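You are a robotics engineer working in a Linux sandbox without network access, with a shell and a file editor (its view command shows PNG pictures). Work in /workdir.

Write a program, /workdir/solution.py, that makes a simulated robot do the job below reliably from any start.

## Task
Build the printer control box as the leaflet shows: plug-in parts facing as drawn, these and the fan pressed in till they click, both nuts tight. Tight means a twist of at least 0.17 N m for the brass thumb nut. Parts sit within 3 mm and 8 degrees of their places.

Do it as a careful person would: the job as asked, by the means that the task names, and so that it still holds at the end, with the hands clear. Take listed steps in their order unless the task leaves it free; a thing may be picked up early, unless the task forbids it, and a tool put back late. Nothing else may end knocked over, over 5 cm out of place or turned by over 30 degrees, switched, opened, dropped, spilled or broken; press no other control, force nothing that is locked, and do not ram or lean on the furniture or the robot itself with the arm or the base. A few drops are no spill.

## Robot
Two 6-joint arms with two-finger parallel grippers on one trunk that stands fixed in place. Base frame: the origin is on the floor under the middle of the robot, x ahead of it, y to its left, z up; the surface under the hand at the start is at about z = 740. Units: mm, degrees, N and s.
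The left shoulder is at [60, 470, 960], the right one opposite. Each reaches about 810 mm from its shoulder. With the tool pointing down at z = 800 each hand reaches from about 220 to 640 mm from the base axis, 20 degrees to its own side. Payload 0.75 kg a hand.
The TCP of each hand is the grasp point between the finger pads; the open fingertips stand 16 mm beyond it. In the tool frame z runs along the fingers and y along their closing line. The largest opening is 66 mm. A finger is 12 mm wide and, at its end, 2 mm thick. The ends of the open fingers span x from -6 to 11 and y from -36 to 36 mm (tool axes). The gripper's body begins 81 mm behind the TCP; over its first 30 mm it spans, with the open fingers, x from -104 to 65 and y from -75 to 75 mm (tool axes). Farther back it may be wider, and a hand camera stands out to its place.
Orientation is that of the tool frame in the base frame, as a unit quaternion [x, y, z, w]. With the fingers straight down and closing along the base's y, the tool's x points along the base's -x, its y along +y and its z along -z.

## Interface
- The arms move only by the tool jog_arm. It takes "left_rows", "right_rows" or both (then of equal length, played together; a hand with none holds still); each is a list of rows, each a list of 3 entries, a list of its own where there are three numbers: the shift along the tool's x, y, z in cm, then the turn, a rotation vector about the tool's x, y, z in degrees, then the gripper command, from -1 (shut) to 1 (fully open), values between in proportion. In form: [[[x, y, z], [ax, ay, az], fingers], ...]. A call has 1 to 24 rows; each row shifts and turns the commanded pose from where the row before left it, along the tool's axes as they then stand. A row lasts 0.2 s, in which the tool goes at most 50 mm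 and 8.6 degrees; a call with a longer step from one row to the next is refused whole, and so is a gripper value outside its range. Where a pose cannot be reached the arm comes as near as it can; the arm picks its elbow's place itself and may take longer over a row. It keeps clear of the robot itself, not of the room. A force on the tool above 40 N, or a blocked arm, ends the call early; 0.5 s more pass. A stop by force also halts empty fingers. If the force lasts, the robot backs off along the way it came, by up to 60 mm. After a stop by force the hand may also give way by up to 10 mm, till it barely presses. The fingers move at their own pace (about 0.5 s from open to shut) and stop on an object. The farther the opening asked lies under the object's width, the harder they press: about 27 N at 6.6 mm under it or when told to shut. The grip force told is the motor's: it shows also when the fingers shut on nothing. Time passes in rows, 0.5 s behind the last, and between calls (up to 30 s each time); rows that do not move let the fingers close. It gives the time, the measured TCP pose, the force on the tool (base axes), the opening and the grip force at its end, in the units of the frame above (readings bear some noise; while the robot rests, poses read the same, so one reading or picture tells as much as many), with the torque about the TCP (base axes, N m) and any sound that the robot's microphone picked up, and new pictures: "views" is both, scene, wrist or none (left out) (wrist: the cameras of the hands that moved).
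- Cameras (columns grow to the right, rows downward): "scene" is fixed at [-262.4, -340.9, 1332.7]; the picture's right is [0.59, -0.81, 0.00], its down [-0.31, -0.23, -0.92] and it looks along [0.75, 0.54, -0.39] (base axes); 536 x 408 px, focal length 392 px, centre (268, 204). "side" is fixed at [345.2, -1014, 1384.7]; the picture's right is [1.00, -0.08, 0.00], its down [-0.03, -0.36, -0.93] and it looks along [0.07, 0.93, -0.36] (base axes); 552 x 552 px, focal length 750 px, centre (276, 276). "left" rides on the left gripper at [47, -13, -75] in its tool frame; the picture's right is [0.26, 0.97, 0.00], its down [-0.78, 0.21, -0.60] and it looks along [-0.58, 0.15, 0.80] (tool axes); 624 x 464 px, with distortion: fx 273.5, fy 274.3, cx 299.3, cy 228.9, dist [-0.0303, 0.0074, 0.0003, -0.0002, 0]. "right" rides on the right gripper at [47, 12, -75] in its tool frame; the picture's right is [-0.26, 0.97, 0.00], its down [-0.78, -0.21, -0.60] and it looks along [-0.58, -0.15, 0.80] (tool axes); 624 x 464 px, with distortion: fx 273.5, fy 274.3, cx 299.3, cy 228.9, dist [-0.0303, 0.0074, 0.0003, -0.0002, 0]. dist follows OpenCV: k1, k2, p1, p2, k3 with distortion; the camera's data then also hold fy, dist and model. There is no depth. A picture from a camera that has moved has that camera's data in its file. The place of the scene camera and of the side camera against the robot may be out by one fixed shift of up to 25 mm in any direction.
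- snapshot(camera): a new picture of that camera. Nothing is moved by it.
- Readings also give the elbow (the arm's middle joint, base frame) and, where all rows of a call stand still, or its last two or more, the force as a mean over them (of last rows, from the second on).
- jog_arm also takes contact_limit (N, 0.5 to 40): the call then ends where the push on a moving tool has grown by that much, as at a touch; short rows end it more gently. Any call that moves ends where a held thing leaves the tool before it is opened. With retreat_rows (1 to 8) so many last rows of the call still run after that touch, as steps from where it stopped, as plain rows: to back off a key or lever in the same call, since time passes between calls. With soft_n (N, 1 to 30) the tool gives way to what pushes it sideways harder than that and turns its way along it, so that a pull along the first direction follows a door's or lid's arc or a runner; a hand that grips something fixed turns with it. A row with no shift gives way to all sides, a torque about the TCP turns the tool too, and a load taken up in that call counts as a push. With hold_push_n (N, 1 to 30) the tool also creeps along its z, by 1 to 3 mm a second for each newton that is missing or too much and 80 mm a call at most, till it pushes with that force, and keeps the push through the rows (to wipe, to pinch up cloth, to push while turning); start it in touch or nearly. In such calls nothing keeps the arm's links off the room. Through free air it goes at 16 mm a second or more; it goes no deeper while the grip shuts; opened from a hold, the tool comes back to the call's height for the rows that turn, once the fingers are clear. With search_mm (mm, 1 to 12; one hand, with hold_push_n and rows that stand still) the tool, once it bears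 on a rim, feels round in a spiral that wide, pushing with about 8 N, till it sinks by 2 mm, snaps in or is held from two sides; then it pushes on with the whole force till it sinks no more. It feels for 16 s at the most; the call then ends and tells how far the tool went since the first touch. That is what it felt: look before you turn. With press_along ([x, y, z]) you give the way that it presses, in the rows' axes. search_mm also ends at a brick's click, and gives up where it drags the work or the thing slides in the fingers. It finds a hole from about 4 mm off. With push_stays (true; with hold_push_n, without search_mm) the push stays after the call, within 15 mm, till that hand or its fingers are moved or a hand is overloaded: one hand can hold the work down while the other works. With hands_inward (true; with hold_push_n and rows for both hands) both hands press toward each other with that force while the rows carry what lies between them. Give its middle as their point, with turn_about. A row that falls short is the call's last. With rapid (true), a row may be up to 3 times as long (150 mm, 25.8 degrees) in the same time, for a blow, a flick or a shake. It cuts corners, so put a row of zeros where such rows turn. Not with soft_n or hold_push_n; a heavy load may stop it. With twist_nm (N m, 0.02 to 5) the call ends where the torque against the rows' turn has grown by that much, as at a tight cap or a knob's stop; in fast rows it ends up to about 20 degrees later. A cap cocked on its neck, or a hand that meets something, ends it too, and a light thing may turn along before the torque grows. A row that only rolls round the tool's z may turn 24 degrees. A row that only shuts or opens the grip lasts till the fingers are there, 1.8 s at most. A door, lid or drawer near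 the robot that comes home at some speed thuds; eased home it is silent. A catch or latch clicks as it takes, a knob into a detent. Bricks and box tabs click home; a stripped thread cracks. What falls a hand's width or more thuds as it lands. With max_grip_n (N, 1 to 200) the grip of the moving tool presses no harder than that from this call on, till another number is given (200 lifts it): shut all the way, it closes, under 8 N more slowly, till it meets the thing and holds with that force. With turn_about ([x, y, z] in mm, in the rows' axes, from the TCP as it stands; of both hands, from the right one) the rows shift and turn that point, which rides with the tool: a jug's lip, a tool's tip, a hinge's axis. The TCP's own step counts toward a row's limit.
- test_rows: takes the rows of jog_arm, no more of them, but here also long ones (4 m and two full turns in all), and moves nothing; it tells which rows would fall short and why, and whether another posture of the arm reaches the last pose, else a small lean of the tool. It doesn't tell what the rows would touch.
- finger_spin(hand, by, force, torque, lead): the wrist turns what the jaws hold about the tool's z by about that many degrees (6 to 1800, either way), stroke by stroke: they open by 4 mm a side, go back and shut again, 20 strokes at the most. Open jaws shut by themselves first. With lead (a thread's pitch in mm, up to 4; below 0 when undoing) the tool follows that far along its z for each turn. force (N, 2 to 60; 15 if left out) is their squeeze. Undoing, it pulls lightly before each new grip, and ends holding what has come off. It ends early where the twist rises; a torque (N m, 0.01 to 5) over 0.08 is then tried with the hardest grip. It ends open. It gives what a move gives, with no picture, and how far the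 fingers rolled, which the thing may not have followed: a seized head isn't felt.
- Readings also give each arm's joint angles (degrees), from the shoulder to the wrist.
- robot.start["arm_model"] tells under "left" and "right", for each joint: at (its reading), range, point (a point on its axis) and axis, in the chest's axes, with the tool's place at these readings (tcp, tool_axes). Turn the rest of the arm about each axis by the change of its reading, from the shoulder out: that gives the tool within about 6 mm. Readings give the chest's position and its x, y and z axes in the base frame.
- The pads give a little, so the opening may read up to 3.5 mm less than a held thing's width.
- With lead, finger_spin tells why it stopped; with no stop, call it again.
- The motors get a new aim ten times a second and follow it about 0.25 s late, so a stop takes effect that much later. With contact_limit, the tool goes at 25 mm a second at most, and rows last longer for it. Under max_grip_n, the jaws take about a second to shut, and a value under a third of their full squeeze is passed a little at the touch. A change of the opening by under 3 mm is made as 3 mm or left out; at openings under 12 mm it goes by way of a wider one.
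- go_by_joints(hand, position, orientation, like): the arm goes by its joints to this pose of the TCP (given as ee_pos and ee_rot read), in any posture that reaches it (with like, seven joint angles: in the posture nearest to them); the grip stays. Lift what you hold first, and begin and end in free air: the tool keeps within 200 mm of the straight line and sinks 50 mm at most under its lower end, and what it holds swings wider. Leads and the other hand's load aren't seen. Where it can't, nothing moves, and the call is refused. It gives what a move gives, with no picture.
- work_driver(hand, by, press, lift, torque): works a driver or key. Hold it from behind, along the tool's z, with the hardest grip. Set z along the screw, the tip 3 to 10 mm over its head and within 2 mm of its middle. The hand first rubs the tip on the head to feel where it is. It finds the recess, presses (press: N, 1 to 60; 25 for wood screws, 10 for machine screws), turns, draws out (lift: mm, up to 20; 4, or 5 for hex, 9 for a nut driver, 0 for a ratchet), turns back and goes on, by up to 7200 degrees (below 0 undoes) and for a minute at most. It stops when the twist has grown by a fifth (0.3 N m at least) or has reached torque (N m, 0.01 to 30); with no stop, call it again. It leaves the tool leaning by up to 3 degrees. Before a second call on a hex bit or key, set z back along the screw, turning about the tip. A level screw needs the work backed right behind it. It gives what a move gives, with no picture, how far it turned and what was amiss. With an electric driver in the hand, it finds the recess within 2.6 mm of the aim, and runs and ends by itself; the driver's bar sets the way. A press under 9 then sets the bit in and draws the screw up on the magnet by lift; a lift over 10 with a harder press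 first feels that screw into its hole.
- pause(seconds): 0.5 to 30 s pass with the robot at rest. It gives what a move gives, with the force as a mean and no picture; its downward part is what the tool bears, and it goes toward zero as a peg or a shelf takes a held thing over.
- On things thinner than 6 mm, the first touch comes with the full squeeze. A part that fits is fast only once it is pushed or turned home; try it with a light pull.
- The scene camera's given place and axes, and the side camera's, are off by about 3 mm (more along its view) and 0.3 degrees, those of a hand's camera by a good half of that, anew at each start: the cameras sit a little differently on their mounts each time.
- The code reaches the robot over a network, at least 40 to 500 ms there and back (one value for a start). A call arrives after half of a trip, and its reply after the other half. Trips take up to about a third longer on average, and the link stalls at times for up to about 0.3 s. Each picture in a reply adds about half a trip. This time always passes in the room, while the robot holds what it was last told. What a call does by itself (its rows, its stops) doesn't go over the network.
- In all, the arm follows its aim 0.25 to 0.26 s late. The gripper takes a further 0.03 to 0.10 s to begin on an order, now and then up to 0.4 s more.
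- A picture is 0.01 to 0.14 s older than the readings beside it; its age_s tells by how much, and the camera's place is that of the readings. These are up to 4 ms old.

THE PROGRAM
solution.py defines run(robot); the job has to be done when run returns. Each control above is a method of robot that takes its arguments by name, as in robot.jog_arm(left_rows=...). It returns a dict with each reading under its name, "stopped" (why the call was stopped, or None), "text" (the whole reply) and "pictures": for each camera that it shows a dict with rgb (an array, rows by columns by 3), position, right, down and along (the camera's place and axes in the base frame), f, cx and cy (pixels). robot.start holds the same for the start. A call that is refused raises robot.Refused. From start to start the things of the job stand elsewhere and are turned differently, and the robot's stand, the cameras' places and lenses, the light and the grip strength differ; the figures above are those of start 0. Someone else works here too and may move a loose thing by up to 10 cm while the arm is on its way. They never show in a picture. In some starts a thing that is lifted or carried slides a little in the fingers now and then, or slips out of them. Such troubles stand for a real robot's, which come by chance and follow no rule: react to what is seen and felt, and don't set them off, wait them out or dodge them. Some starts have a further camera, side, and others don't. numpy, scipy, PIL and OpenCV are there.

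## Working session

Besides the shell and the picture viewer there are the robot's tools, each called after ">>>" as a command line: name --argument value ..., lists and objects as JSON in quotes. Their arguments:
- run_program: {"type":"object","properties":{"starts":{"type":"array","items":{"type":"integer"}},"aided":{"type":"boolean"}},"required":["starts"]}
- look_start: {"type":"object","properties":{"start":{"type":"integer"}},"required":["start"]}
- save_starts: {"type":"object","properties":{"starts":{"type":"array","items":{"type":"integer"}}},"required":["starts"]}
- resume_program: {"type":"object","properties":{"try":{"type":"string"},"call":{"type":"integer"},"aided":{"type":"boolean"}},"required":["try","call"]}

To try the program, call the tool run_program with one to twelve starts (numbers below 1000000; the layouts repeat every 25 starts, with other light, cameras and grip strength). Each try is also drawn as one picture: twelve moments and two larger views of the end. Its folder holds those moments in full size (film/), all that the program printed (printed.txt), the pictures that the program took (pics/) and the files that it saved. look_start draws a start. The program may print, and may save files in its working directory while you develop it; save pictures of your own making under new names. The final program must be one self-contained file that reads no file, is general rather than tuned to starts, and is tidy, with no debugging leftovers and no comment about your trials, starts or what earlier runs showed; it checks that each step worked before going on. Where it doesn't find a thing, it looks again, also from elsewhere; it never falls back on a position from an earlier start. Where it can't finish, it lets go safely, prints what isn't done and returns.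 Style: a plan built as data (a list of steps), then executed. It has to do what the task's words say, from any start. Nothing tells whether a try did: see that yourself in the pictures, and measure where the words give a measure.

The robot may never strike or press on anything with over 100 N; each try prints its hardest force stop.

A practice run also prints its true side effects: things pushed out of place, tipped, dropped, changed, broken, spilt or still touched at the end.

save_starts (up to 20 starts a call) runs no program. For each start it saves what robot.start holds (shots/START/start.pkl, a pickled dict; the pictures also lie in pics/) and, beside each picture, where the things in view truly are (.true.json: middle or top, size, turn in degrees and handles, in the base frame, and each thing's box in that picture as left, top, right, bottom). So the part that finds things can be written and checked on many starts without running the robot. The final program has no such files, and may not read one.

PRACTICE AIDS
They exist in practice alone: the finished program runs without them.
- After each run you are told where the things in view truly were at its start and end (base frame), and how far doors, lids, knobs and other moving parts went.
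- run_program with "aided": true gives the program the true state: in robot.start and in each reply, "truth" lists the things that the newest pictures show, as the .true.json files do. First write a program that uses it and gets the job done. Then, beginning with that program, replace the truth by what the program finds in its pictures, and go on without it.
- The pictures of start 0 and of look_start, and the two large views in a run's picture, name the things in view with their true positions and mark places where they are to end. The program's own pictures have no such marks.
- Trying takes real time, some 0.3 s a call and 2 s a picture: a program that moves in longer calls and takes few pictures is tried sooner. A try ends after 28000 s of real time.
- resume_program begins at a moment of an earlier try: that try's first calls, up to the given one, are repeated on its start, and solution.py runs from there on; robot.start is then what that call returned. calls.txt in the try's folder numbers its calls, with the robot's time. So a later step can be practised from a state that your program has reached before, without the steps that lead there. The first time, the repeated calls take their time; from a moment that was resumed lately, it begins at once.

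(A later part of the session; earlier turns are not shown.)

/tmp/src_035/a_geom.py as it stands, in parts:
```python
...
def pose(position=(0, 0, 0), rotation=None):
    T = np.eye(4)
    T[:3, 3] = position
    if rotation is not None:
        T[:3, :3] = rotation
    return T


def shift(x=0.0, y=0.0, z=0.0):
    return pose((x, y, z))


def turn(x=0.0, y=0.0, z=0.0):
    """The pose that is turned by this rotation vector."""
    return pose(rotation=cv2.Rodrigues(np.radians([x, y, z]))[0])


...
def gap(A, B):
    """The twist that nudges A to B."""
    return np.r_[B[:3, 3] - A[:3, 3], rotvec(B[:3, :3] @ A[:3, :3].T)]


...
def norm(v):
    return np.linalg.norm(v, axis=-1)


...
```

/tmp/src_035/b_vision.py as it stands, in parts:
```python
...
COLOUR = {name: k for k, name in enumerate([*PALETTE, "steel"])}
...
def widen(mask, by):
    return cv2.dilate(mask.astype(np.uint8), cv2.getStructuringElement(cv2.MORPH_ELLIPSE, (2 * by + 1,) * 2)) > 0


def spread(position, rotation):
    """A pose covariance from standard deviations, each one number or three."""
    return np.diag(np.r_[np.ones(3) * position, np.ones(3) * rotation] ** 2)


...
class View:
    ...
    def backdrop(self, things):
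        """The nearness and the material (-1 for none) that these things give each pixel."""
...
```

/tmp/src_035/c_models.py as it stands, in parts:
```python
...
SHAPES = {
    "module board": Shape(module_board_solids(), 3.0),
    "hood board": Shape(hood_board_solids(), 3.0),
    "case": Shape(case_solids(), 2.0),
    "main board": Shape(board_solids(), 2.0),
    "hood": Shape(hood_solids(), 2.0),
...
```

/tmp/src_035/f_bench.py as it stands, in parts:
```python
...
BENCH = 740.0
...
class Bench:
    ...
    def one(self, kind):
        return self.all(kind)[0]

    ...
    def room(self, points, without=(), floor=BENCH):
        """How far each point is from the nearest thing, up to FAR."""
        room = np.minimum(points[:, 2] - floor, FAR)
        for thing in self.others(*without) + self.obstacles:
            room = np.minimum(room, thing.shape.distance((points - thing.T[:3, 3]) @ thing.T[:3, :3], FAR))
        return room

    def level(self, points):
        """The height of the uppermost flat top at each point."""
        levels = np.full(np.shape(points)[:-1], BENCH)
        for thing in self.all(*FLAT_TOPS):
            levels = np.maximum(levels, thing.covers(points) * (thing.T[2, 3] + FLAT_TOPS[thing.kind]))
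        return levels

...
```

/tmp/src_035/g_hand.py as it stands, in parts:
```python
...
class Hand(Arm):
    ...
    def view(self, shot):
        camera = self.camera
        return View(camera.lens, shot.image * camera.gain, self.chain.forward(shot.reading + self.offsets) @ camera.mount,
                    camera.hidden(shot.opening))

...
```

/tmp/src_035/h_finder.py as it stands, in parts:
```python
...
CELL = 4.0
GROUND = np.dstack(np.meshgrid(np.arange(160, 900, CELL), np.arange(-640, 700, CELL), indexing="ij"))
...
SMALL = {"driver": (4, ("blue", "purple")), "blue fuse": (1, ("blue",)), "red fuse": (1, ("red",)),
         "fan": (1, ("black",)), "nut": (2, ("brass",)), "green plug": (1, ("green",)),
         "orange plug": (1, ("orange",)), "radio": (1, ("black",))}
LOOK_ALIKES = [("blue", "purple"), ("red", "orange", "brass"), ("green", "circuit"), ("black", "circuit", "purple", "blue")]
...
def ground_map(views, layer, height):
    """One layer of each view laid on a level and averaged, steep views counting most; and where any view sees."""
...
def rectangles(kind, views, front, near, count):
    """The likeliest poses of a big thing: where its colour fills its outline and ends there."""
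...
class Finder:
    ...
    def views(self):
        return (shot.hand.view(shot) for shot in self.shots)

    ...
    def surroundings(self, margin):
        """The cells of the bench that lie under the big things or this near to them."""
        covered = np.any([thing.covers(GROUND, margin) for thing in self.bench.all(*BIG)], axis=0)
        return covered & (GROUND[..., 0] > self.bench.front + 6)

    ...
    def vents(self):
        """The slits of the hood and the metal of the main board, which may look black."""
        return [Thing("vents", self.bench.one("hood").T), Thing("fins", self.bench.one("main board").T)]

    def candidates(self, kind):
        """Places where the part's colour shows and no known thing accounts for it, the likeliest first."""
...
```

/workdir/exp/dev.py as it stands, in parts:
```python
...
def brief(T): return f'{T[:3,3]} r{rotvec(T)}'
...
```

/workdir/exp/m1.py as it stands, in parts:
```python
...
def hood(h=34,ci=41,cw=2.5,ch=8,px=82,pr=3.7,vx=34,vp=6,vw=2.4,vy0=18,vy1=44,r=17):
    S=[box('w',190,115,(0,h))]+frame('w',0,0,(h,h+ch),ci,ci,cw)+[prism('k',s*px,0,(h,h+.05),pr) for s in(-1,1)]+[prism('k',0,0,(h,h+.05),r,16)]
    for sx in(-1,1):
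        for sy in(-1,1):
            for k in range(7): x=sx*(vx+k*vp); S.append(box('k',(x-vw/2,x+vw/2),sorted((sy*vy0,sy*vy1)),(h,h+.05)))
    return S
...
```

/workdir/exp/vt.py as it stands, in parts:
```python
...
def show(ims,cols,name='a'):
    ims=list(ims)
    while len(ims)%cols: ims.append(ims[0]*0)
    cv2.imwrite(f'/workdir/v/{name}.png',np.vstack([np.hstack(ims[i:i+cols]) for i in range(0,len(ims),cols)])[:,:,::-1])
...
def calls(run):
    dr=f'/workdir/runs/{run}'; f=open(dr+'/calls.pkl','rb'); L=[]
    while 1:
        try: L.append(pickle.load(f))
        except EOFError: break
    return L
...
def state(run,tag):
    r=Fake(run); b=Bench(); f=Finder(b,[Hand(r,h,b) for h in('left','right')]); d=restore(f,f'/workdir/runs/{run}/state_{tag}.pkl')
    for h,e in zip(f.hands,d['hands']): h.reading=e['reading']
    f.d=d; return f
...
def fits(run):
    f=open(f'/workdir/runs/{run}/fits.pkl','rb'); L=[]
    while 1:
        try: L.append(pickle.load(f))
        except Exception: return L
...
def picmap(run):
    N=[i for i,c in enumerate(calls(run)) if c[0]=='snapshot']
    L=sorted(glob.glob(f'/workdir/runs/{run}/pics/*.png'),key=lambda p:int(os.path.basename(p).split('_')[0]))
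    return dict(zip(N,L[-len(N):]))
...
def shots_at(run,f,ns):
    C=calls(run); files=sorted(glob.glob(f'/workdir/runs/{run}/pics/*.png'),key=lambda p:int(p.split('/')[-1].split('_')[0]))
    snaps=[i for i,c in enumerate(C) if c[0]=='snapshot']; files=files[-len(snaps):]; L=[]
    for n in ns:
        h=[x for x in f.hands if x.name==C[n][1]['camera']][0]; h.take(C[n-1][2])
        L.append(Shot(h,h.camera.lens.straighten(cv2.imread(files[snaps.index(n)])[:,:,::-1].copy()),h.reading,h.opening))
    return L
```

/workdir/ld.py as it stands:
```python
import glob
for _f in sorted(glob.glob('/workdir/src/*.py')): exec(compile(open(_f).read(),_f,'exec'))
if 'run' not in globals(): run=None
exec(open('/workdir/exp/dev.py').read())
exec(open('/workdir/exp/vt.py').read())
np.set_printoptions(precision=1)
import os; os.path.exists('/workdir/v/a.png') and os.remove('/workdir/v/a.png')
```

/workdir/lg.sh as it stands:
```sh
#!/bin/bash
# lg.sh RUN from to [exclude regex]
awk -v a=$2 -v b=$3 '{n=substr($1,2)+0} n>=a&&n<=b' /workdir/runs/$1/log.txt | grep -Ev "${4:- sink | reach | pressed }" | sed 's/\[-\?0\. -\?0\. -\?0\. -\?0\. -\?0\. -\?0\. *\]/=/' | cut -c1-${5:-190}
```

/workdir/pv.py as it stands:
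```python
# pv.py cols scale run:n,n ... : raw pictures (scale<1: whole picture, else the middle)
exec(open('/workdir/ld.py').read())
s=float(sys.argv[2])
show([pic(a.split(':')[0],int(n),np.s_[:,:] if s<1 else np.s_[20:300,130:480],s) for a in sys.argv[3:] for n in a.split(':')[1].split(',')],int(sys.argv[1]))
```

```bash
cd /workdir; sed -n 200,260p exp/vt.py; python3 pv.py 3 0.7 035_start16:1529,1532,1535,1538,1598,1601
```

```text
@functools.lru_cache(None)
def picmap(run):
    N=[i for i,c in enumerate(calls(run)) if c[0]=='snapshot']
    L=sorted(glob.glob(f'/workdir/runs/{run}/pics/*.png'),key=lambda p:int(os.path.basename(p).split('_')[0]))
    return dict(zip(N,L[-len(N):]))
def pic(run,n,win=np.s_[20:300,130:480],s=1):
    M=picmap(run); n=min(M,key=lambda k:abs(k-n))
    im=cv2.resize(np.ascontiguousarray(cv2.imread(M[n])[win][...,::-1]),None,fx=s,fy=s,interpolation=cv2.INTER_AREA if s<1 else cv2.INTER_CUBIC)
    return cv2.putText(im,run[4:]+f' {n}',(3,14),0,.5,(255,0,0),1)
def shots_at(run,f,ns):
    C=calls(run); files=sorted(glob.glob(f'/workdir/runs/{run}/pics/*.png'),key=lambda p:int(p.split('/')[-1].split('_')[0]))
    snaps=[i for i,c in enumerate(C) if c[0]=='snapshot']; files=files[-len(snaps):]; L=[]
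    for n in ns:
        h=[x for x in f.hands if x.name==C[n][1]['camera']][0]; h.take(C[n-1][2])
        L.append(Shot(h,h.camera.lens.straighten(cv2.imread(files[snaps.index(n)])[:,:,::-1].copy()),h.reading,h.opening))
    return L
```

View /workdir/v/a.png

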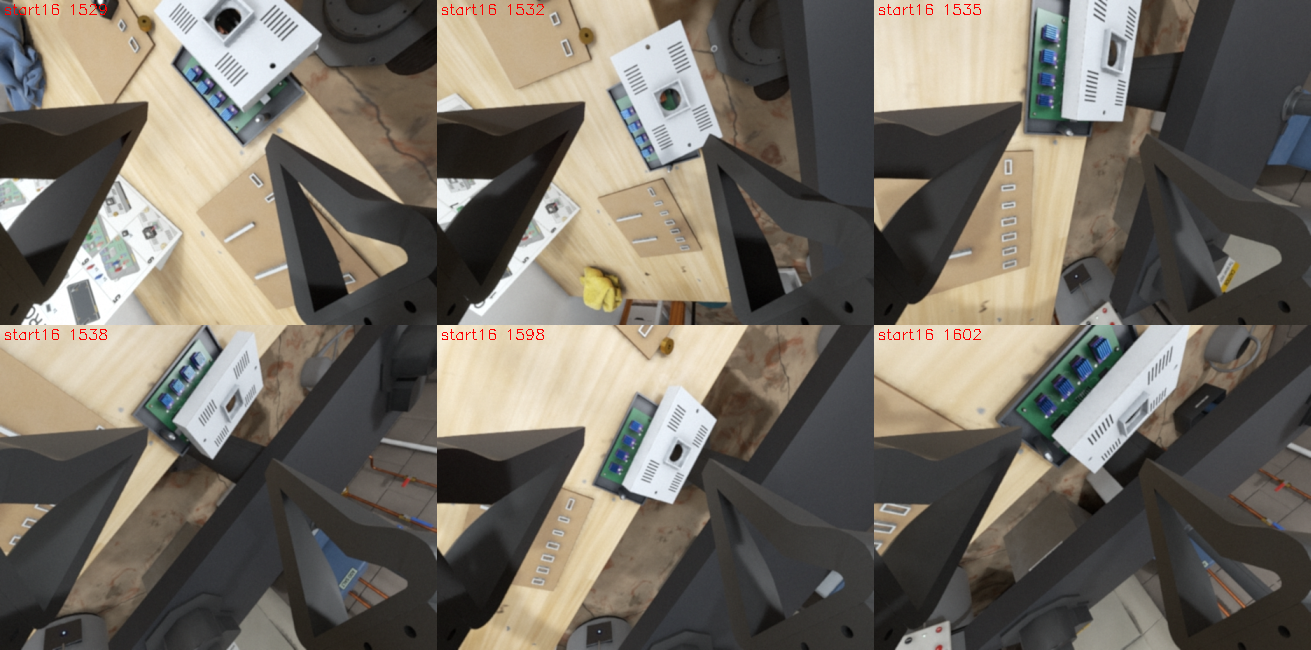

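```bash
cd /workdir; export OMP_NUM_THREADS=1; cat > /tmp/t3.py <<'E'
exec(open('/workdir/ld.py').read())
np.set_printoptions(precision=1)
run='035_start16'; f=state(run,12); hood=f.bench.one('hood'); 
F=[d for d in fits(run) if d['n']==1525][0]; hood.T=F['T']; print(brief(hood.T))
ref=[d for d in fits(run) if d['n']==1610][0]['T']; print('ref',brief(ref))
ns=[n for n in picmap(run) if 1526<n<1603 and n not in (1555,1585)]
def loc(view,starts,cov):
    near=norm(GROUND-hood.T[:2,3])<160
    guess,=rectangles('hood',[view],f.bench.front,near,1)
    fs=[view.fit(hood.shape,T@s,cov,(16,12,8,5,3,2,2)) for T in (hood.T,guess,guess@turn(z=180)) for s in starts]
    return max(fs,key=lambda fit: fit.merit*fit.edges*(1+0.04*fit.T[:3,0]@hood.T[:3,0]))
for n,s in zip(ns,shots_at(run,f,ns)):
    v=s.hand.view(s); out=[]
    for starts,cov in (([pose(),shift(z=12)],spread(15,5)),([pose(),shift(z=12)],spread(15,12)),([pose(),shift(z=12),shift(z=30)],spread(15,12)),([pose(),shift(z=25)@turn(x=15),shift(z=25)@turn(x=-15)],spread(15,8))):
        fit=loc(v,starts,cov); g=gap(ref,fit.T); g2=gap(ref@turn(z=180),fit.T); g=min(g,g2,key=norm)
        out.append('%.2f %.2f d%3.0f r%3.0f'%(fit.edges,fit.colours,norm(g[:3]),norm(g[3:])))
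    print(n,' | '.join(out),flush=True)
E
python3 /tmp/t3.py
```

```text
[393.   63.  798.8] r[  1.2   4.3 -87.6]
ref [355.3  22.6 755.9] r[ 18.4 -12.7 -87.2]
1529 0.28 0.67 d 58 r 26 | 0.31 0.67 d 59 r 27 | 0.37 0.67 d 55 r 30 | 0.30 0.71 d 55 r 62
1532 0.41 0.81 d 30 r 19 | 0.41 0.81 d 30 r 19 | 0.41 0.81 d 30 r 19 | 0.40 0.81 d 31 r 19
1535 0.48 0.89 d 22 r  2 | 0.47 0.89 d 21 r  2 | 0.47 0.89 d 21 r  2 | 0.40 0.89 d 20 r  3
1538 0.37 0.78 d 71 r 26 | 0.40 0.78 d 71 r 26 | 0.40 0.78 d 71 r 26 | 0.41 0.78 d 72 r 27
1542 0.31 0.96 d 12 r  4 | 0.31 0.96 d 12 r  4 | 0.31 0.96 d 12 r  4 | 0.34 0.96 d 12 r  4
1546 0.24 0.64 d 60 r  7 | 0.24 0.65 d 59 r  6 | 0.24 0.65 d 59 r  6 | 0.47 0.89 d 34 r  3
1551 0.22 0.72 d 13 r 34 | 0.22 0.72 d 13 r 34 | 0.22 0.72 d 13 r 34 | 0.18 0.73 d 32 r 36
1559 0.37 0.69 d 82 r 19 | 0.32 0.70 d 85 r 14 | 0.32 0.70 d 85 r 14 | 0.52 0.67 d 82 r 26
1562 0.48 0.77 d 26 r  2 | 0.48 0.77 d 27 r  0 | 0.48 0.77 d 27 r  0 | 0.48 0.77 d 26 r  1
1565 0.35 0.88 d 25 r 11 | 0.34 0.88 d 25 r 11 | 0.34 0.88 d 25 r 11 | 0.35 0.88 d 25 r 11
1568 0.33 0.73 d 42 r 57 | 0.33 0.72 d 46 r 59 | 0.33 0.72 d 46 r 59 | 0.76 0.99 d  1 r  0
1573 0.23 0.79 d 44 r 67 | 0.21 0.79 d 45 r 67 | 0.27 0.82 d 35 r 56 | 0.23 0.77 d 46 r 65
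1577 0.34 0.70 d 87 r 10 | 0.32 0.69 d 88 r 10 | 0.32 0.69 d 88 r 10 | 0.34 0.69 d 87 r 10
1581 0.14 0.77 d 46 r 30 | 0.13 0.77 d 46 r 29 | 0.13 0.77 d 46 r 29 | 0.14 0.77 d 46 r 30
1589 0.35 0.80 d 23 r 18 | 0.34 0.80 d 24 r 18 | 0.35 0.80 d 24 r 19 | 0.37 0.81 d 24 r  9
1592 0.30 0.69 d 92 r 22 | 0.31 0.69 d 93 r 22 | 0.34 0.74 d 98 r  8 | 0.42 0.68 d 92 r 29
1595 0.35 0.67 d 58 r 27 | 0.35 0.67 d 57 r 29 | 0.36 0.71 d 55 r 61 | 0.32 0.71 d 56 r 62
1598 0.84 0.99 d  0 r  0 | 0.84 0.99 d  0 r  0 | 0.84 0.99 d  0 r  0 | 0.84 0.99 d  0 r  0
1602 0.72 0.98 d  1 r  0 | 0.72 0.98 d  1 r  0 | 0.72 0.98 d  1 r  0 | 0.72 0.98 d  1 r  0
```

```bash
cd /workdir; export OMP_NUM_THREADS=1; cat > /tmp/t3.py <<'E'
exec(open('/workdir/ld.py').read())
np.set_printoptions(precision=1)
run='035_start16'; f=state(run,12); hood=f.bench.one('hood'); 
F=[d for d in fits(run) if d['n']==1525][0]; hood.T=F['T']; print(brief(hood.T))
ref=[d for d in fits(run) if d['n']==1610][0]['T']; print('ref',brief(ref))
ns=[n for n in picmap(run) if 1526<n<1603 and n not in (1555,1585,1551,1581)]
R=(16,12,8,5,3,2,2)
key=lambda fit: fit.merit*fit.edges*(1+0.04*fit.T[:3,0]@hood.T[:3,0])
def loc(view,front=f.bench.front):
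    near=norm(GROUND-hood.T[:2,3])<160
    guess,=rectangles('hood',[view],front,near,1)
    fs=[view.fit(hood.shape,T@s,spread(15,5),R) for T in (hood.T,guess,guess@turn(z=180)) for s in [pose(),shift(z=12)]]
    return max(fs,key=key)
def tilted(view,best):
    for _ in range(2):
        best=max([best]+[view.fit(hood.shape,best.T@pose(hood.shape.middle)@turn(*t)@pose(-hood.shape.middle),spread(15,5),R) for t in ((0,0),(18,0),(-18,0),(0,12),(0,-12))],key=key)
    return best
def txt(fit):
    g=min(gap(ref,fit.T),gap(ref@turn(z=180),fit.T),key=norm); return '%.2f %.2f d%3.0f r%3.0f'%(fit.edges,fit.colours,norm(g[:3]),norm(g[3:]))
for n,s in zip(ns,shots_at(run,f,ns)):
    v=s.hand.view(s); a=loc(v); b=loc(v,f.bench.front-80)
    print(n,' | '.join(map(txt,(a,tilted(v,a),b,tilted(v,b)))),flush=True)
E
python3 /tmp/t3.py
```

```text
[393.   63.  798.8] r[  1.2   4.3 -87.6]
ref [355.3  22.6 755.9] r[ 18.4 -12.7 -87.2]
1529 0.28 0.67 d 58 r 26 | 0.43 0.67 d 59 r 23 | 0.65 0.98 d  2 r  2 | 0.66 0.98 d  2 r  1
1532 0.41 0.81 d 30 r 19 | 0.41 0.81 d 30 r 19 | 0.93 0.98 d  1 r  1 | 0.93 0.98 d  1 r  1
1535 0.48 0.89 d 22 r  2 | 0.75 0.98 d  1 r  0 | 0.37 0.86 d 45 r 11 | 0.75 0.98 d  1 r  0
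1538 0.37 0.78 d 71 r 26 | 0.41 0.77 d 75 r 26 | 0.84 0.97 d  0 r  0 | 0.84 0.97 d  0 r  0
1542 0.31 0.96 d 12 r  4 | 0.86 0.94 d  1 r  0 | 0.85 0.94 d  1 r  0 | 0.86 0.94 d  1 r  0
1546 0.24 0.64 d 60 r  7 | 0.49 0.68 d101 r 14 | 0.27 0.77 d 17 r 49 | 0.37 0.71 d 62 r 46
1559 0.37 0.69 d 82 r 19 | 0.51 0.67 d 82 r 26 | 0.84 0.98 d  1 r  0 | 0.84 0.98 d  1 r  0
1562 0.48 0.77 d 26 r  2 | 0.49 0.77 d 28 r  9 | 0.90 0.97 d  1 r  0 | 0.90 0.97 d  1 r  1
1565 0.35 0.88 d 25 r 11 | 0.37 0.86 d 30 r 12 | 0.89 0.99 d  1 r  0 | 0.89 0.99 d  1 r  0
1568 0.33 0.73 d 42 r 57 | 0.35 0.68 d 62 r 64 | 0.76 0.99 d  1 r  0 | 0.77 0.99 d  1 r  0
1573 0.23 0.79 d 44 r 67 | 0.26 0.82 d 26 r 47 | 0.87 0.95 d  1 r  0 | 0.87 0.95 d  1 r  0
1577 0.34 0.70 d 87 r 10 | 0.36 0.69 d 88 r 10 | 0.34 0.70 d 87 r 10 | 0.36 0.69 d 88 r 10
1589 0.35 0.80 d 23 r 18 | 0.46 0.81 d 23 r  4 | 0.92 0.97 d  1 r  0 | 0.92 0.97 d  1 r  0
1592 0.30 0.69 d 92 r 22 | 0.43 0.67 d 96 r 18 | 0.84 0.97 d  1 r  0 | 0.84 0.97 d  1 r  0
1595 0.35 0.67 d 58 r 27 | 0.45 0.67 d 65 r 18 | 0.19 0.78 d 20 r 56 | 0.20 0.78 d 25 r 65
1598 0.84 0.99 d  0 r  0 | 0.84 0.99 d  0 r  0 | 0.84 0.99 d  0 r  0 | 0.84 0.99 d  0 r  0
1602 0.72 0.98 d  1 r  0 | 0.73 0.98 d  1 r  0 | 0.72 0.98 d  1 r  0 | 0.73 0.98 d  1 r  0
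```

```bash
cd /workdir; export OMP_NUM_THREADS=1; ./lg.sh 035_start21 972 1440 " sink | pressed | reach |halo" 170 | grep -v "box main" | head -60; python3 - <<'E'
exec(open('/workdir/ld.py').read())
C=calls('035_start21')
last=None
for n in range(970,1430):
    for t in C[n][2].get('truth') or []:
        if t['name']=='red blade fuse':
            v=(tuple(t['centre']),t['yaw'],t['tilt'])
            if v!=last: print(n,v); last=v
E
```

```text
#972 TROUBLE INJECTED [11.6 -3.1]
#979 in hand SLID 0.07 0.27 0.31 [2.9 -0.2 0.1 0.3 3. -0.2] 0.00
#1075 TROUBLE the red fuse slipped out of the fingers
#1166 TROUBLE no red fuse was found
#1257 TROUBLE no red fuse was found
#1348 TROUBLE no red fuse was found
#1402 search red fuse [380. 164. 760.6] [('red fuse', 0.84, 0.86, 338)]
#1402 way red fuse 13 4.70 [('left', 5, 17, 9, [362, 162, 753], 0)] 110
#1406 see red fuse 0.74 0.88 [-0.2 0.1 1. 1.6 0.3 1.8] -0.98
#1412 see red fuse 0.49 0.95 [-0.1 0.3 0.2 -1.2 0.1 -3.6] -0.70
#1417 grip 5 4.00
#1423 rose -0.42 0.55
#1426 rose -0.01 0.58
#1430 in hand NEW 0.77 0.78 0.76 [0. 0.2 0.1 -0.7 -0.9 -0.7] 4.00
#1434 in hand  0.82 0.94 0.90  4.00
#1437 in hand  0.89 0.94 0.88  4.00
970 ((579.0, 267.0, 788.0), 120.0, 0)
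972 ((371.0, 157.0, 792.0), 91.0, 2)
973 ((378.0, 160.0, 764.0), 92.0, 17)
1417 ((378.0, 161.0, 764.0), 88.0, 12)
1421 ((378.0, 161.0, 769.0), 88.0, 12)
1422 ((379.0, 161.0, 770.0), 88.0, 12)
1424 ((379.0, 161.0, 773.0), 88.0, 12)
1425 ((379.0, 161.0, 774.0), 88.0, 12)
1427 ((379.0, 160.0, 780.0), 87.0, 12)
1428 ((379.0, 160.0, 803.0), 87.0, 12)
1429 ((379.0, 160.0, 804.0), 87.0, 12)
```

```bash
cd /workdir; export OMP_NUM_THREADS=1; python3 pv.py 3 0.7 035_start21:989,992,1392,1396,1399,1402; python3 - <<'E'
exec(open('/workdir/ld.py').read())
print([n for n in picmap('035_start21') if 975<n<1080]); print([n for n in picmap('035_start21') if 1340<n<1410])
E
```

```text
[979, 982, 985, 988, 991, 994, 997, 1000, 1003, 1006, 1009, 1013, 1016, 1019, 1022, 1025, 1028, 1031, 1035, 1038, 1041, 1044, 1047, 1050, 1053, 1057, 1060, 1063, 1066, 1069, 1072, 1075, 1079]
[1342, 1345, 1348, 1352, 1355, 1358, 1361, 1364, 1367, 1370, 1373, 1377, 1380, 1383, 1386, 1389, 1392, 1395, 1399, 1402, 1406]
```

View /workdir/v/a.png

```text
The path /workdir/v/a.png does not exist. Please provide a valid path.
```

```bash
cd /workdir; export OMP_NUM_THREADS=1; python3 pv.py 3 0.7 035_start21:982,985,988,991,1399,1402
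```

```text
(no output)
```

View /workdir/v/a.png

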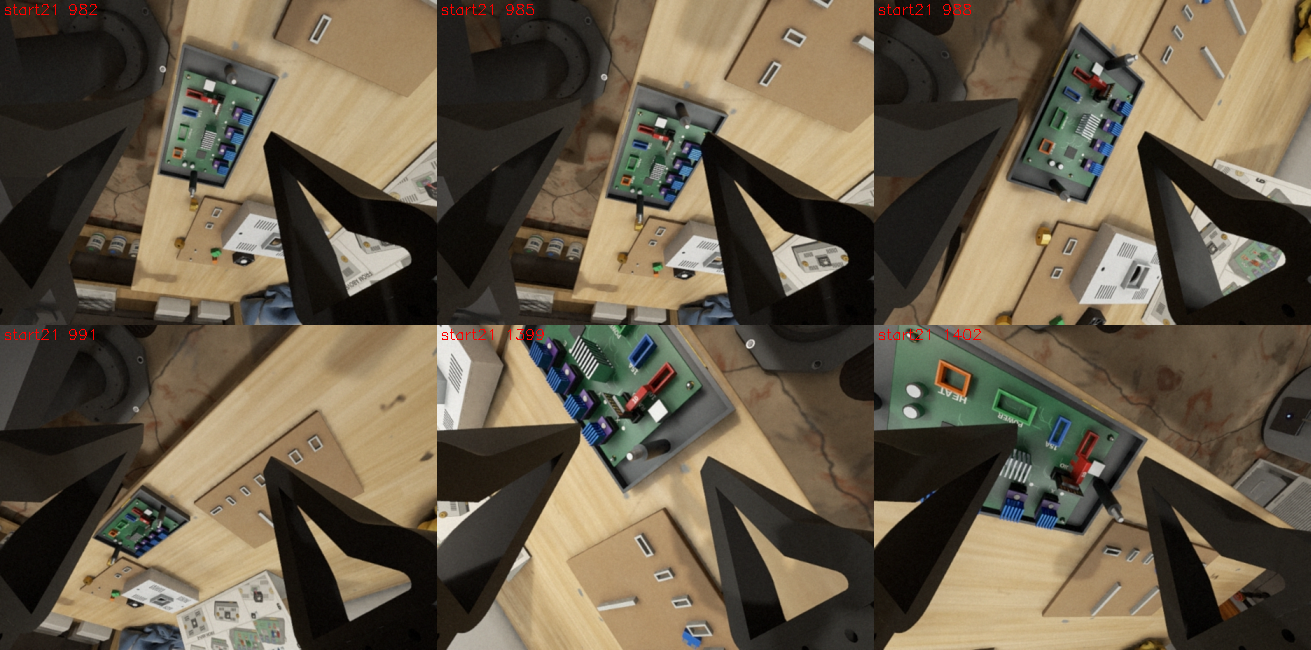

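```bash
cd /workdir; export OMP_NUM_THREADS=1; cat > /tmp/t4.py <<'E'
exec(open('/workdir/ld.py').read())
np.set_printoptions(precision=2)
run='035_start21'; f=state(run,8); b=f.bench
fuse=b.one('red fuse'); b.things.remove(fuse)
F=[d for d in fits(run) if d['n']<=979][-1]; print(F['kind'],F['T'][:3,3])
f.lost_at=np.r_[F['T'][:2,3],775]
for ns in ([988,991],[982,985,988,991],[n for n in picmap(run) if 987<n<1036]):
    f.shots=shots_at(run,f,ns); kind='red fuse'; self=f
    def unaccounted(view):
        known = view.backdrop(self.bench.things + self.vents())[1]
        doubt = np.max([widen(known == key, 4) * np.minimum(view.chance(key) + 0.3, 0.6) for key in alike], axis=0)
        return view.chance(*keys) * ~widen(np.isin(known, keys), 4) * (1 - doubt)
    keys = [COLOUR[key] for key in SMALL[kind][1]]
    alike = [COLOUR[name] for name in next(names for names in LOOK_ALIKES if SMALL[kind][1][0] in names)]
    heights = np.maximum(self.bench.level(GROUND) - BENCH, 6) + 7
    chance, size = ground_map(self.views(), unaccounted, heights)[0], SHAPES[kind].half.max() / CELL
    score = cv2.GaussianBlur(chance, (0, 0), size / 2) - 1.5 * cv2.GaussianBlur(chance, (0, 0), 2 * size)
    m=norm(GROUND-(378,160))<14
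    print(len(ns),'chance',chance[m].max(),'score',score[m].max(), f.candidates(kind))
    points = np.c_[GROUND.reshape(-1, 2), np.full(score.size, BENCH + 5)]
    print((self.bench.room(points, self.bench.things, 0) > 20).reshape(score.shape)[m].mean(), self.surroundings(60)[m].mean(), (norm(GROUND - self.lost_at[:2]) < 30)[m].mean())
print([ (o.shape.corners.min(0),o.shape.corners.max(0)) for o in b.obstacles])
ims=[]
for s in shots_at(run,f,[988,991]):
    v=s.hand.view(s); ims+= [np.clip(v.image,0,255).astype(np.uint8), np.dstack([unaccounted(v),v.chance(*keys),v.chance(*keys)]).clip(0,1).__mul__(255).astype(np.uint8)]
show(ims,2)
E
python3 /tmp/t4.py
```

```text
red fuse [363.19 165.3  783.49]
2 chance 0.9998931433405632 score 0.5625899847236995 [array([384.  , 168.  , 761.96])]
1.0 1.0 1.0
4 chance 0.9997121021442394 score 0.38700753372547003 [array([384.  , 164.  , 761.96])]
1.0 1.0 1.0
16 chance 0.9996626010893432 score 0.4577264506173006 [array([380.  , 164.  , 761.96])]
1.0 1.0 1.0
[(array([-200., -700.,    0.]), array([165., 700., 850.])), (array([ 748., -208.,  740.]), array([1036.,  220., 1020.])), (array([ 768., -444.,  740.]), array([1036., -316., 1020.])), (array([788., 556., 740.]), array([1036.,  672., 1020.]))]
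```

View /workdir/v/a.png

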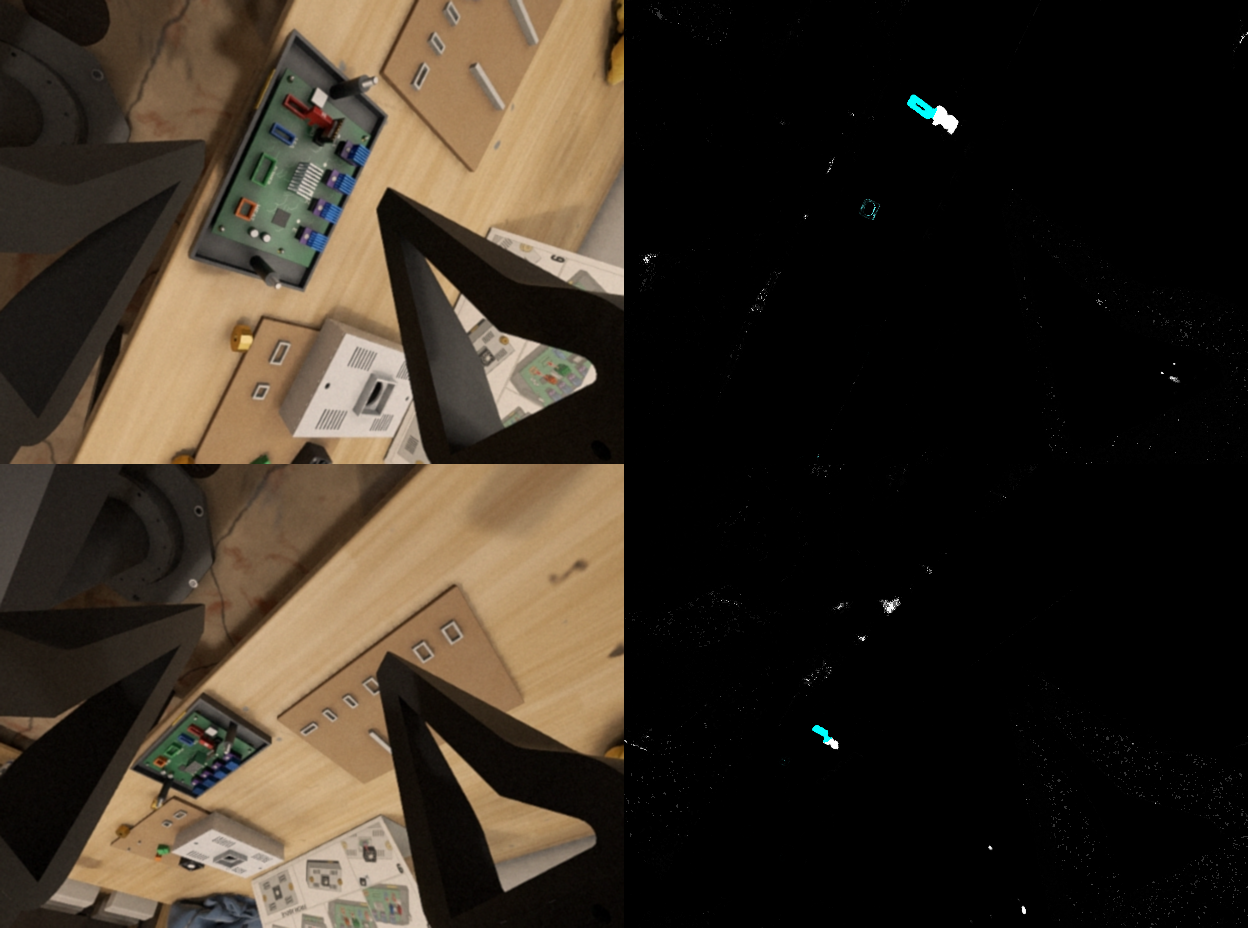

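```bash
cd /workdir; export OMP_NUM_THREADS=1; cat > /tmp/t5.py <<'E'
exec(open('/workdir/ld.py').read())
np.set_printoptions(precision=1)
for k in (8,9):
    f=state('035_start21',k); print([(t.kind,t.middle) for t in f.bench.things if t.kind in('radio','case','red fuse')])
E
python3 /tmp/t5.py; ./lg.sh 035_start21 975 1405 "XXXX" 170 | head -20
```

```text
[('case', array([395.4, 115.5, 770.4])), ('red fuse', array([596.8, 279.4, 750.6])), ('radio', array([393.5, 160.5, 768.9]))]
[('case', array([397.2, 115.8, 769.6])), ('radio', array([395.8, 160.8, 768.4])), ('red fuse', array([364.3, 163.2, 763.7]))]
#979 in hand SLID 0.07 0.27 0.31 [2.9 -0.2 0.1 0.3 3. -0.2] 0.00
#1075 TROUBLE the red fuse slipped out of the fingers
#1166 TROUBLE no red fuse was found
#1257 TROUBLE no red fuse was found
#1348 TROUBLE no red fuse was found
#1402 search red fuse [380. 164. 760.6] [('red fuse', 0.84, 0.86, 338)]
#1402 halo 0.00 -0.36
#1402 way red fuse 13 4.70 [('left', 5, 17, 9, [362, 162, 753], 0)] 110
```

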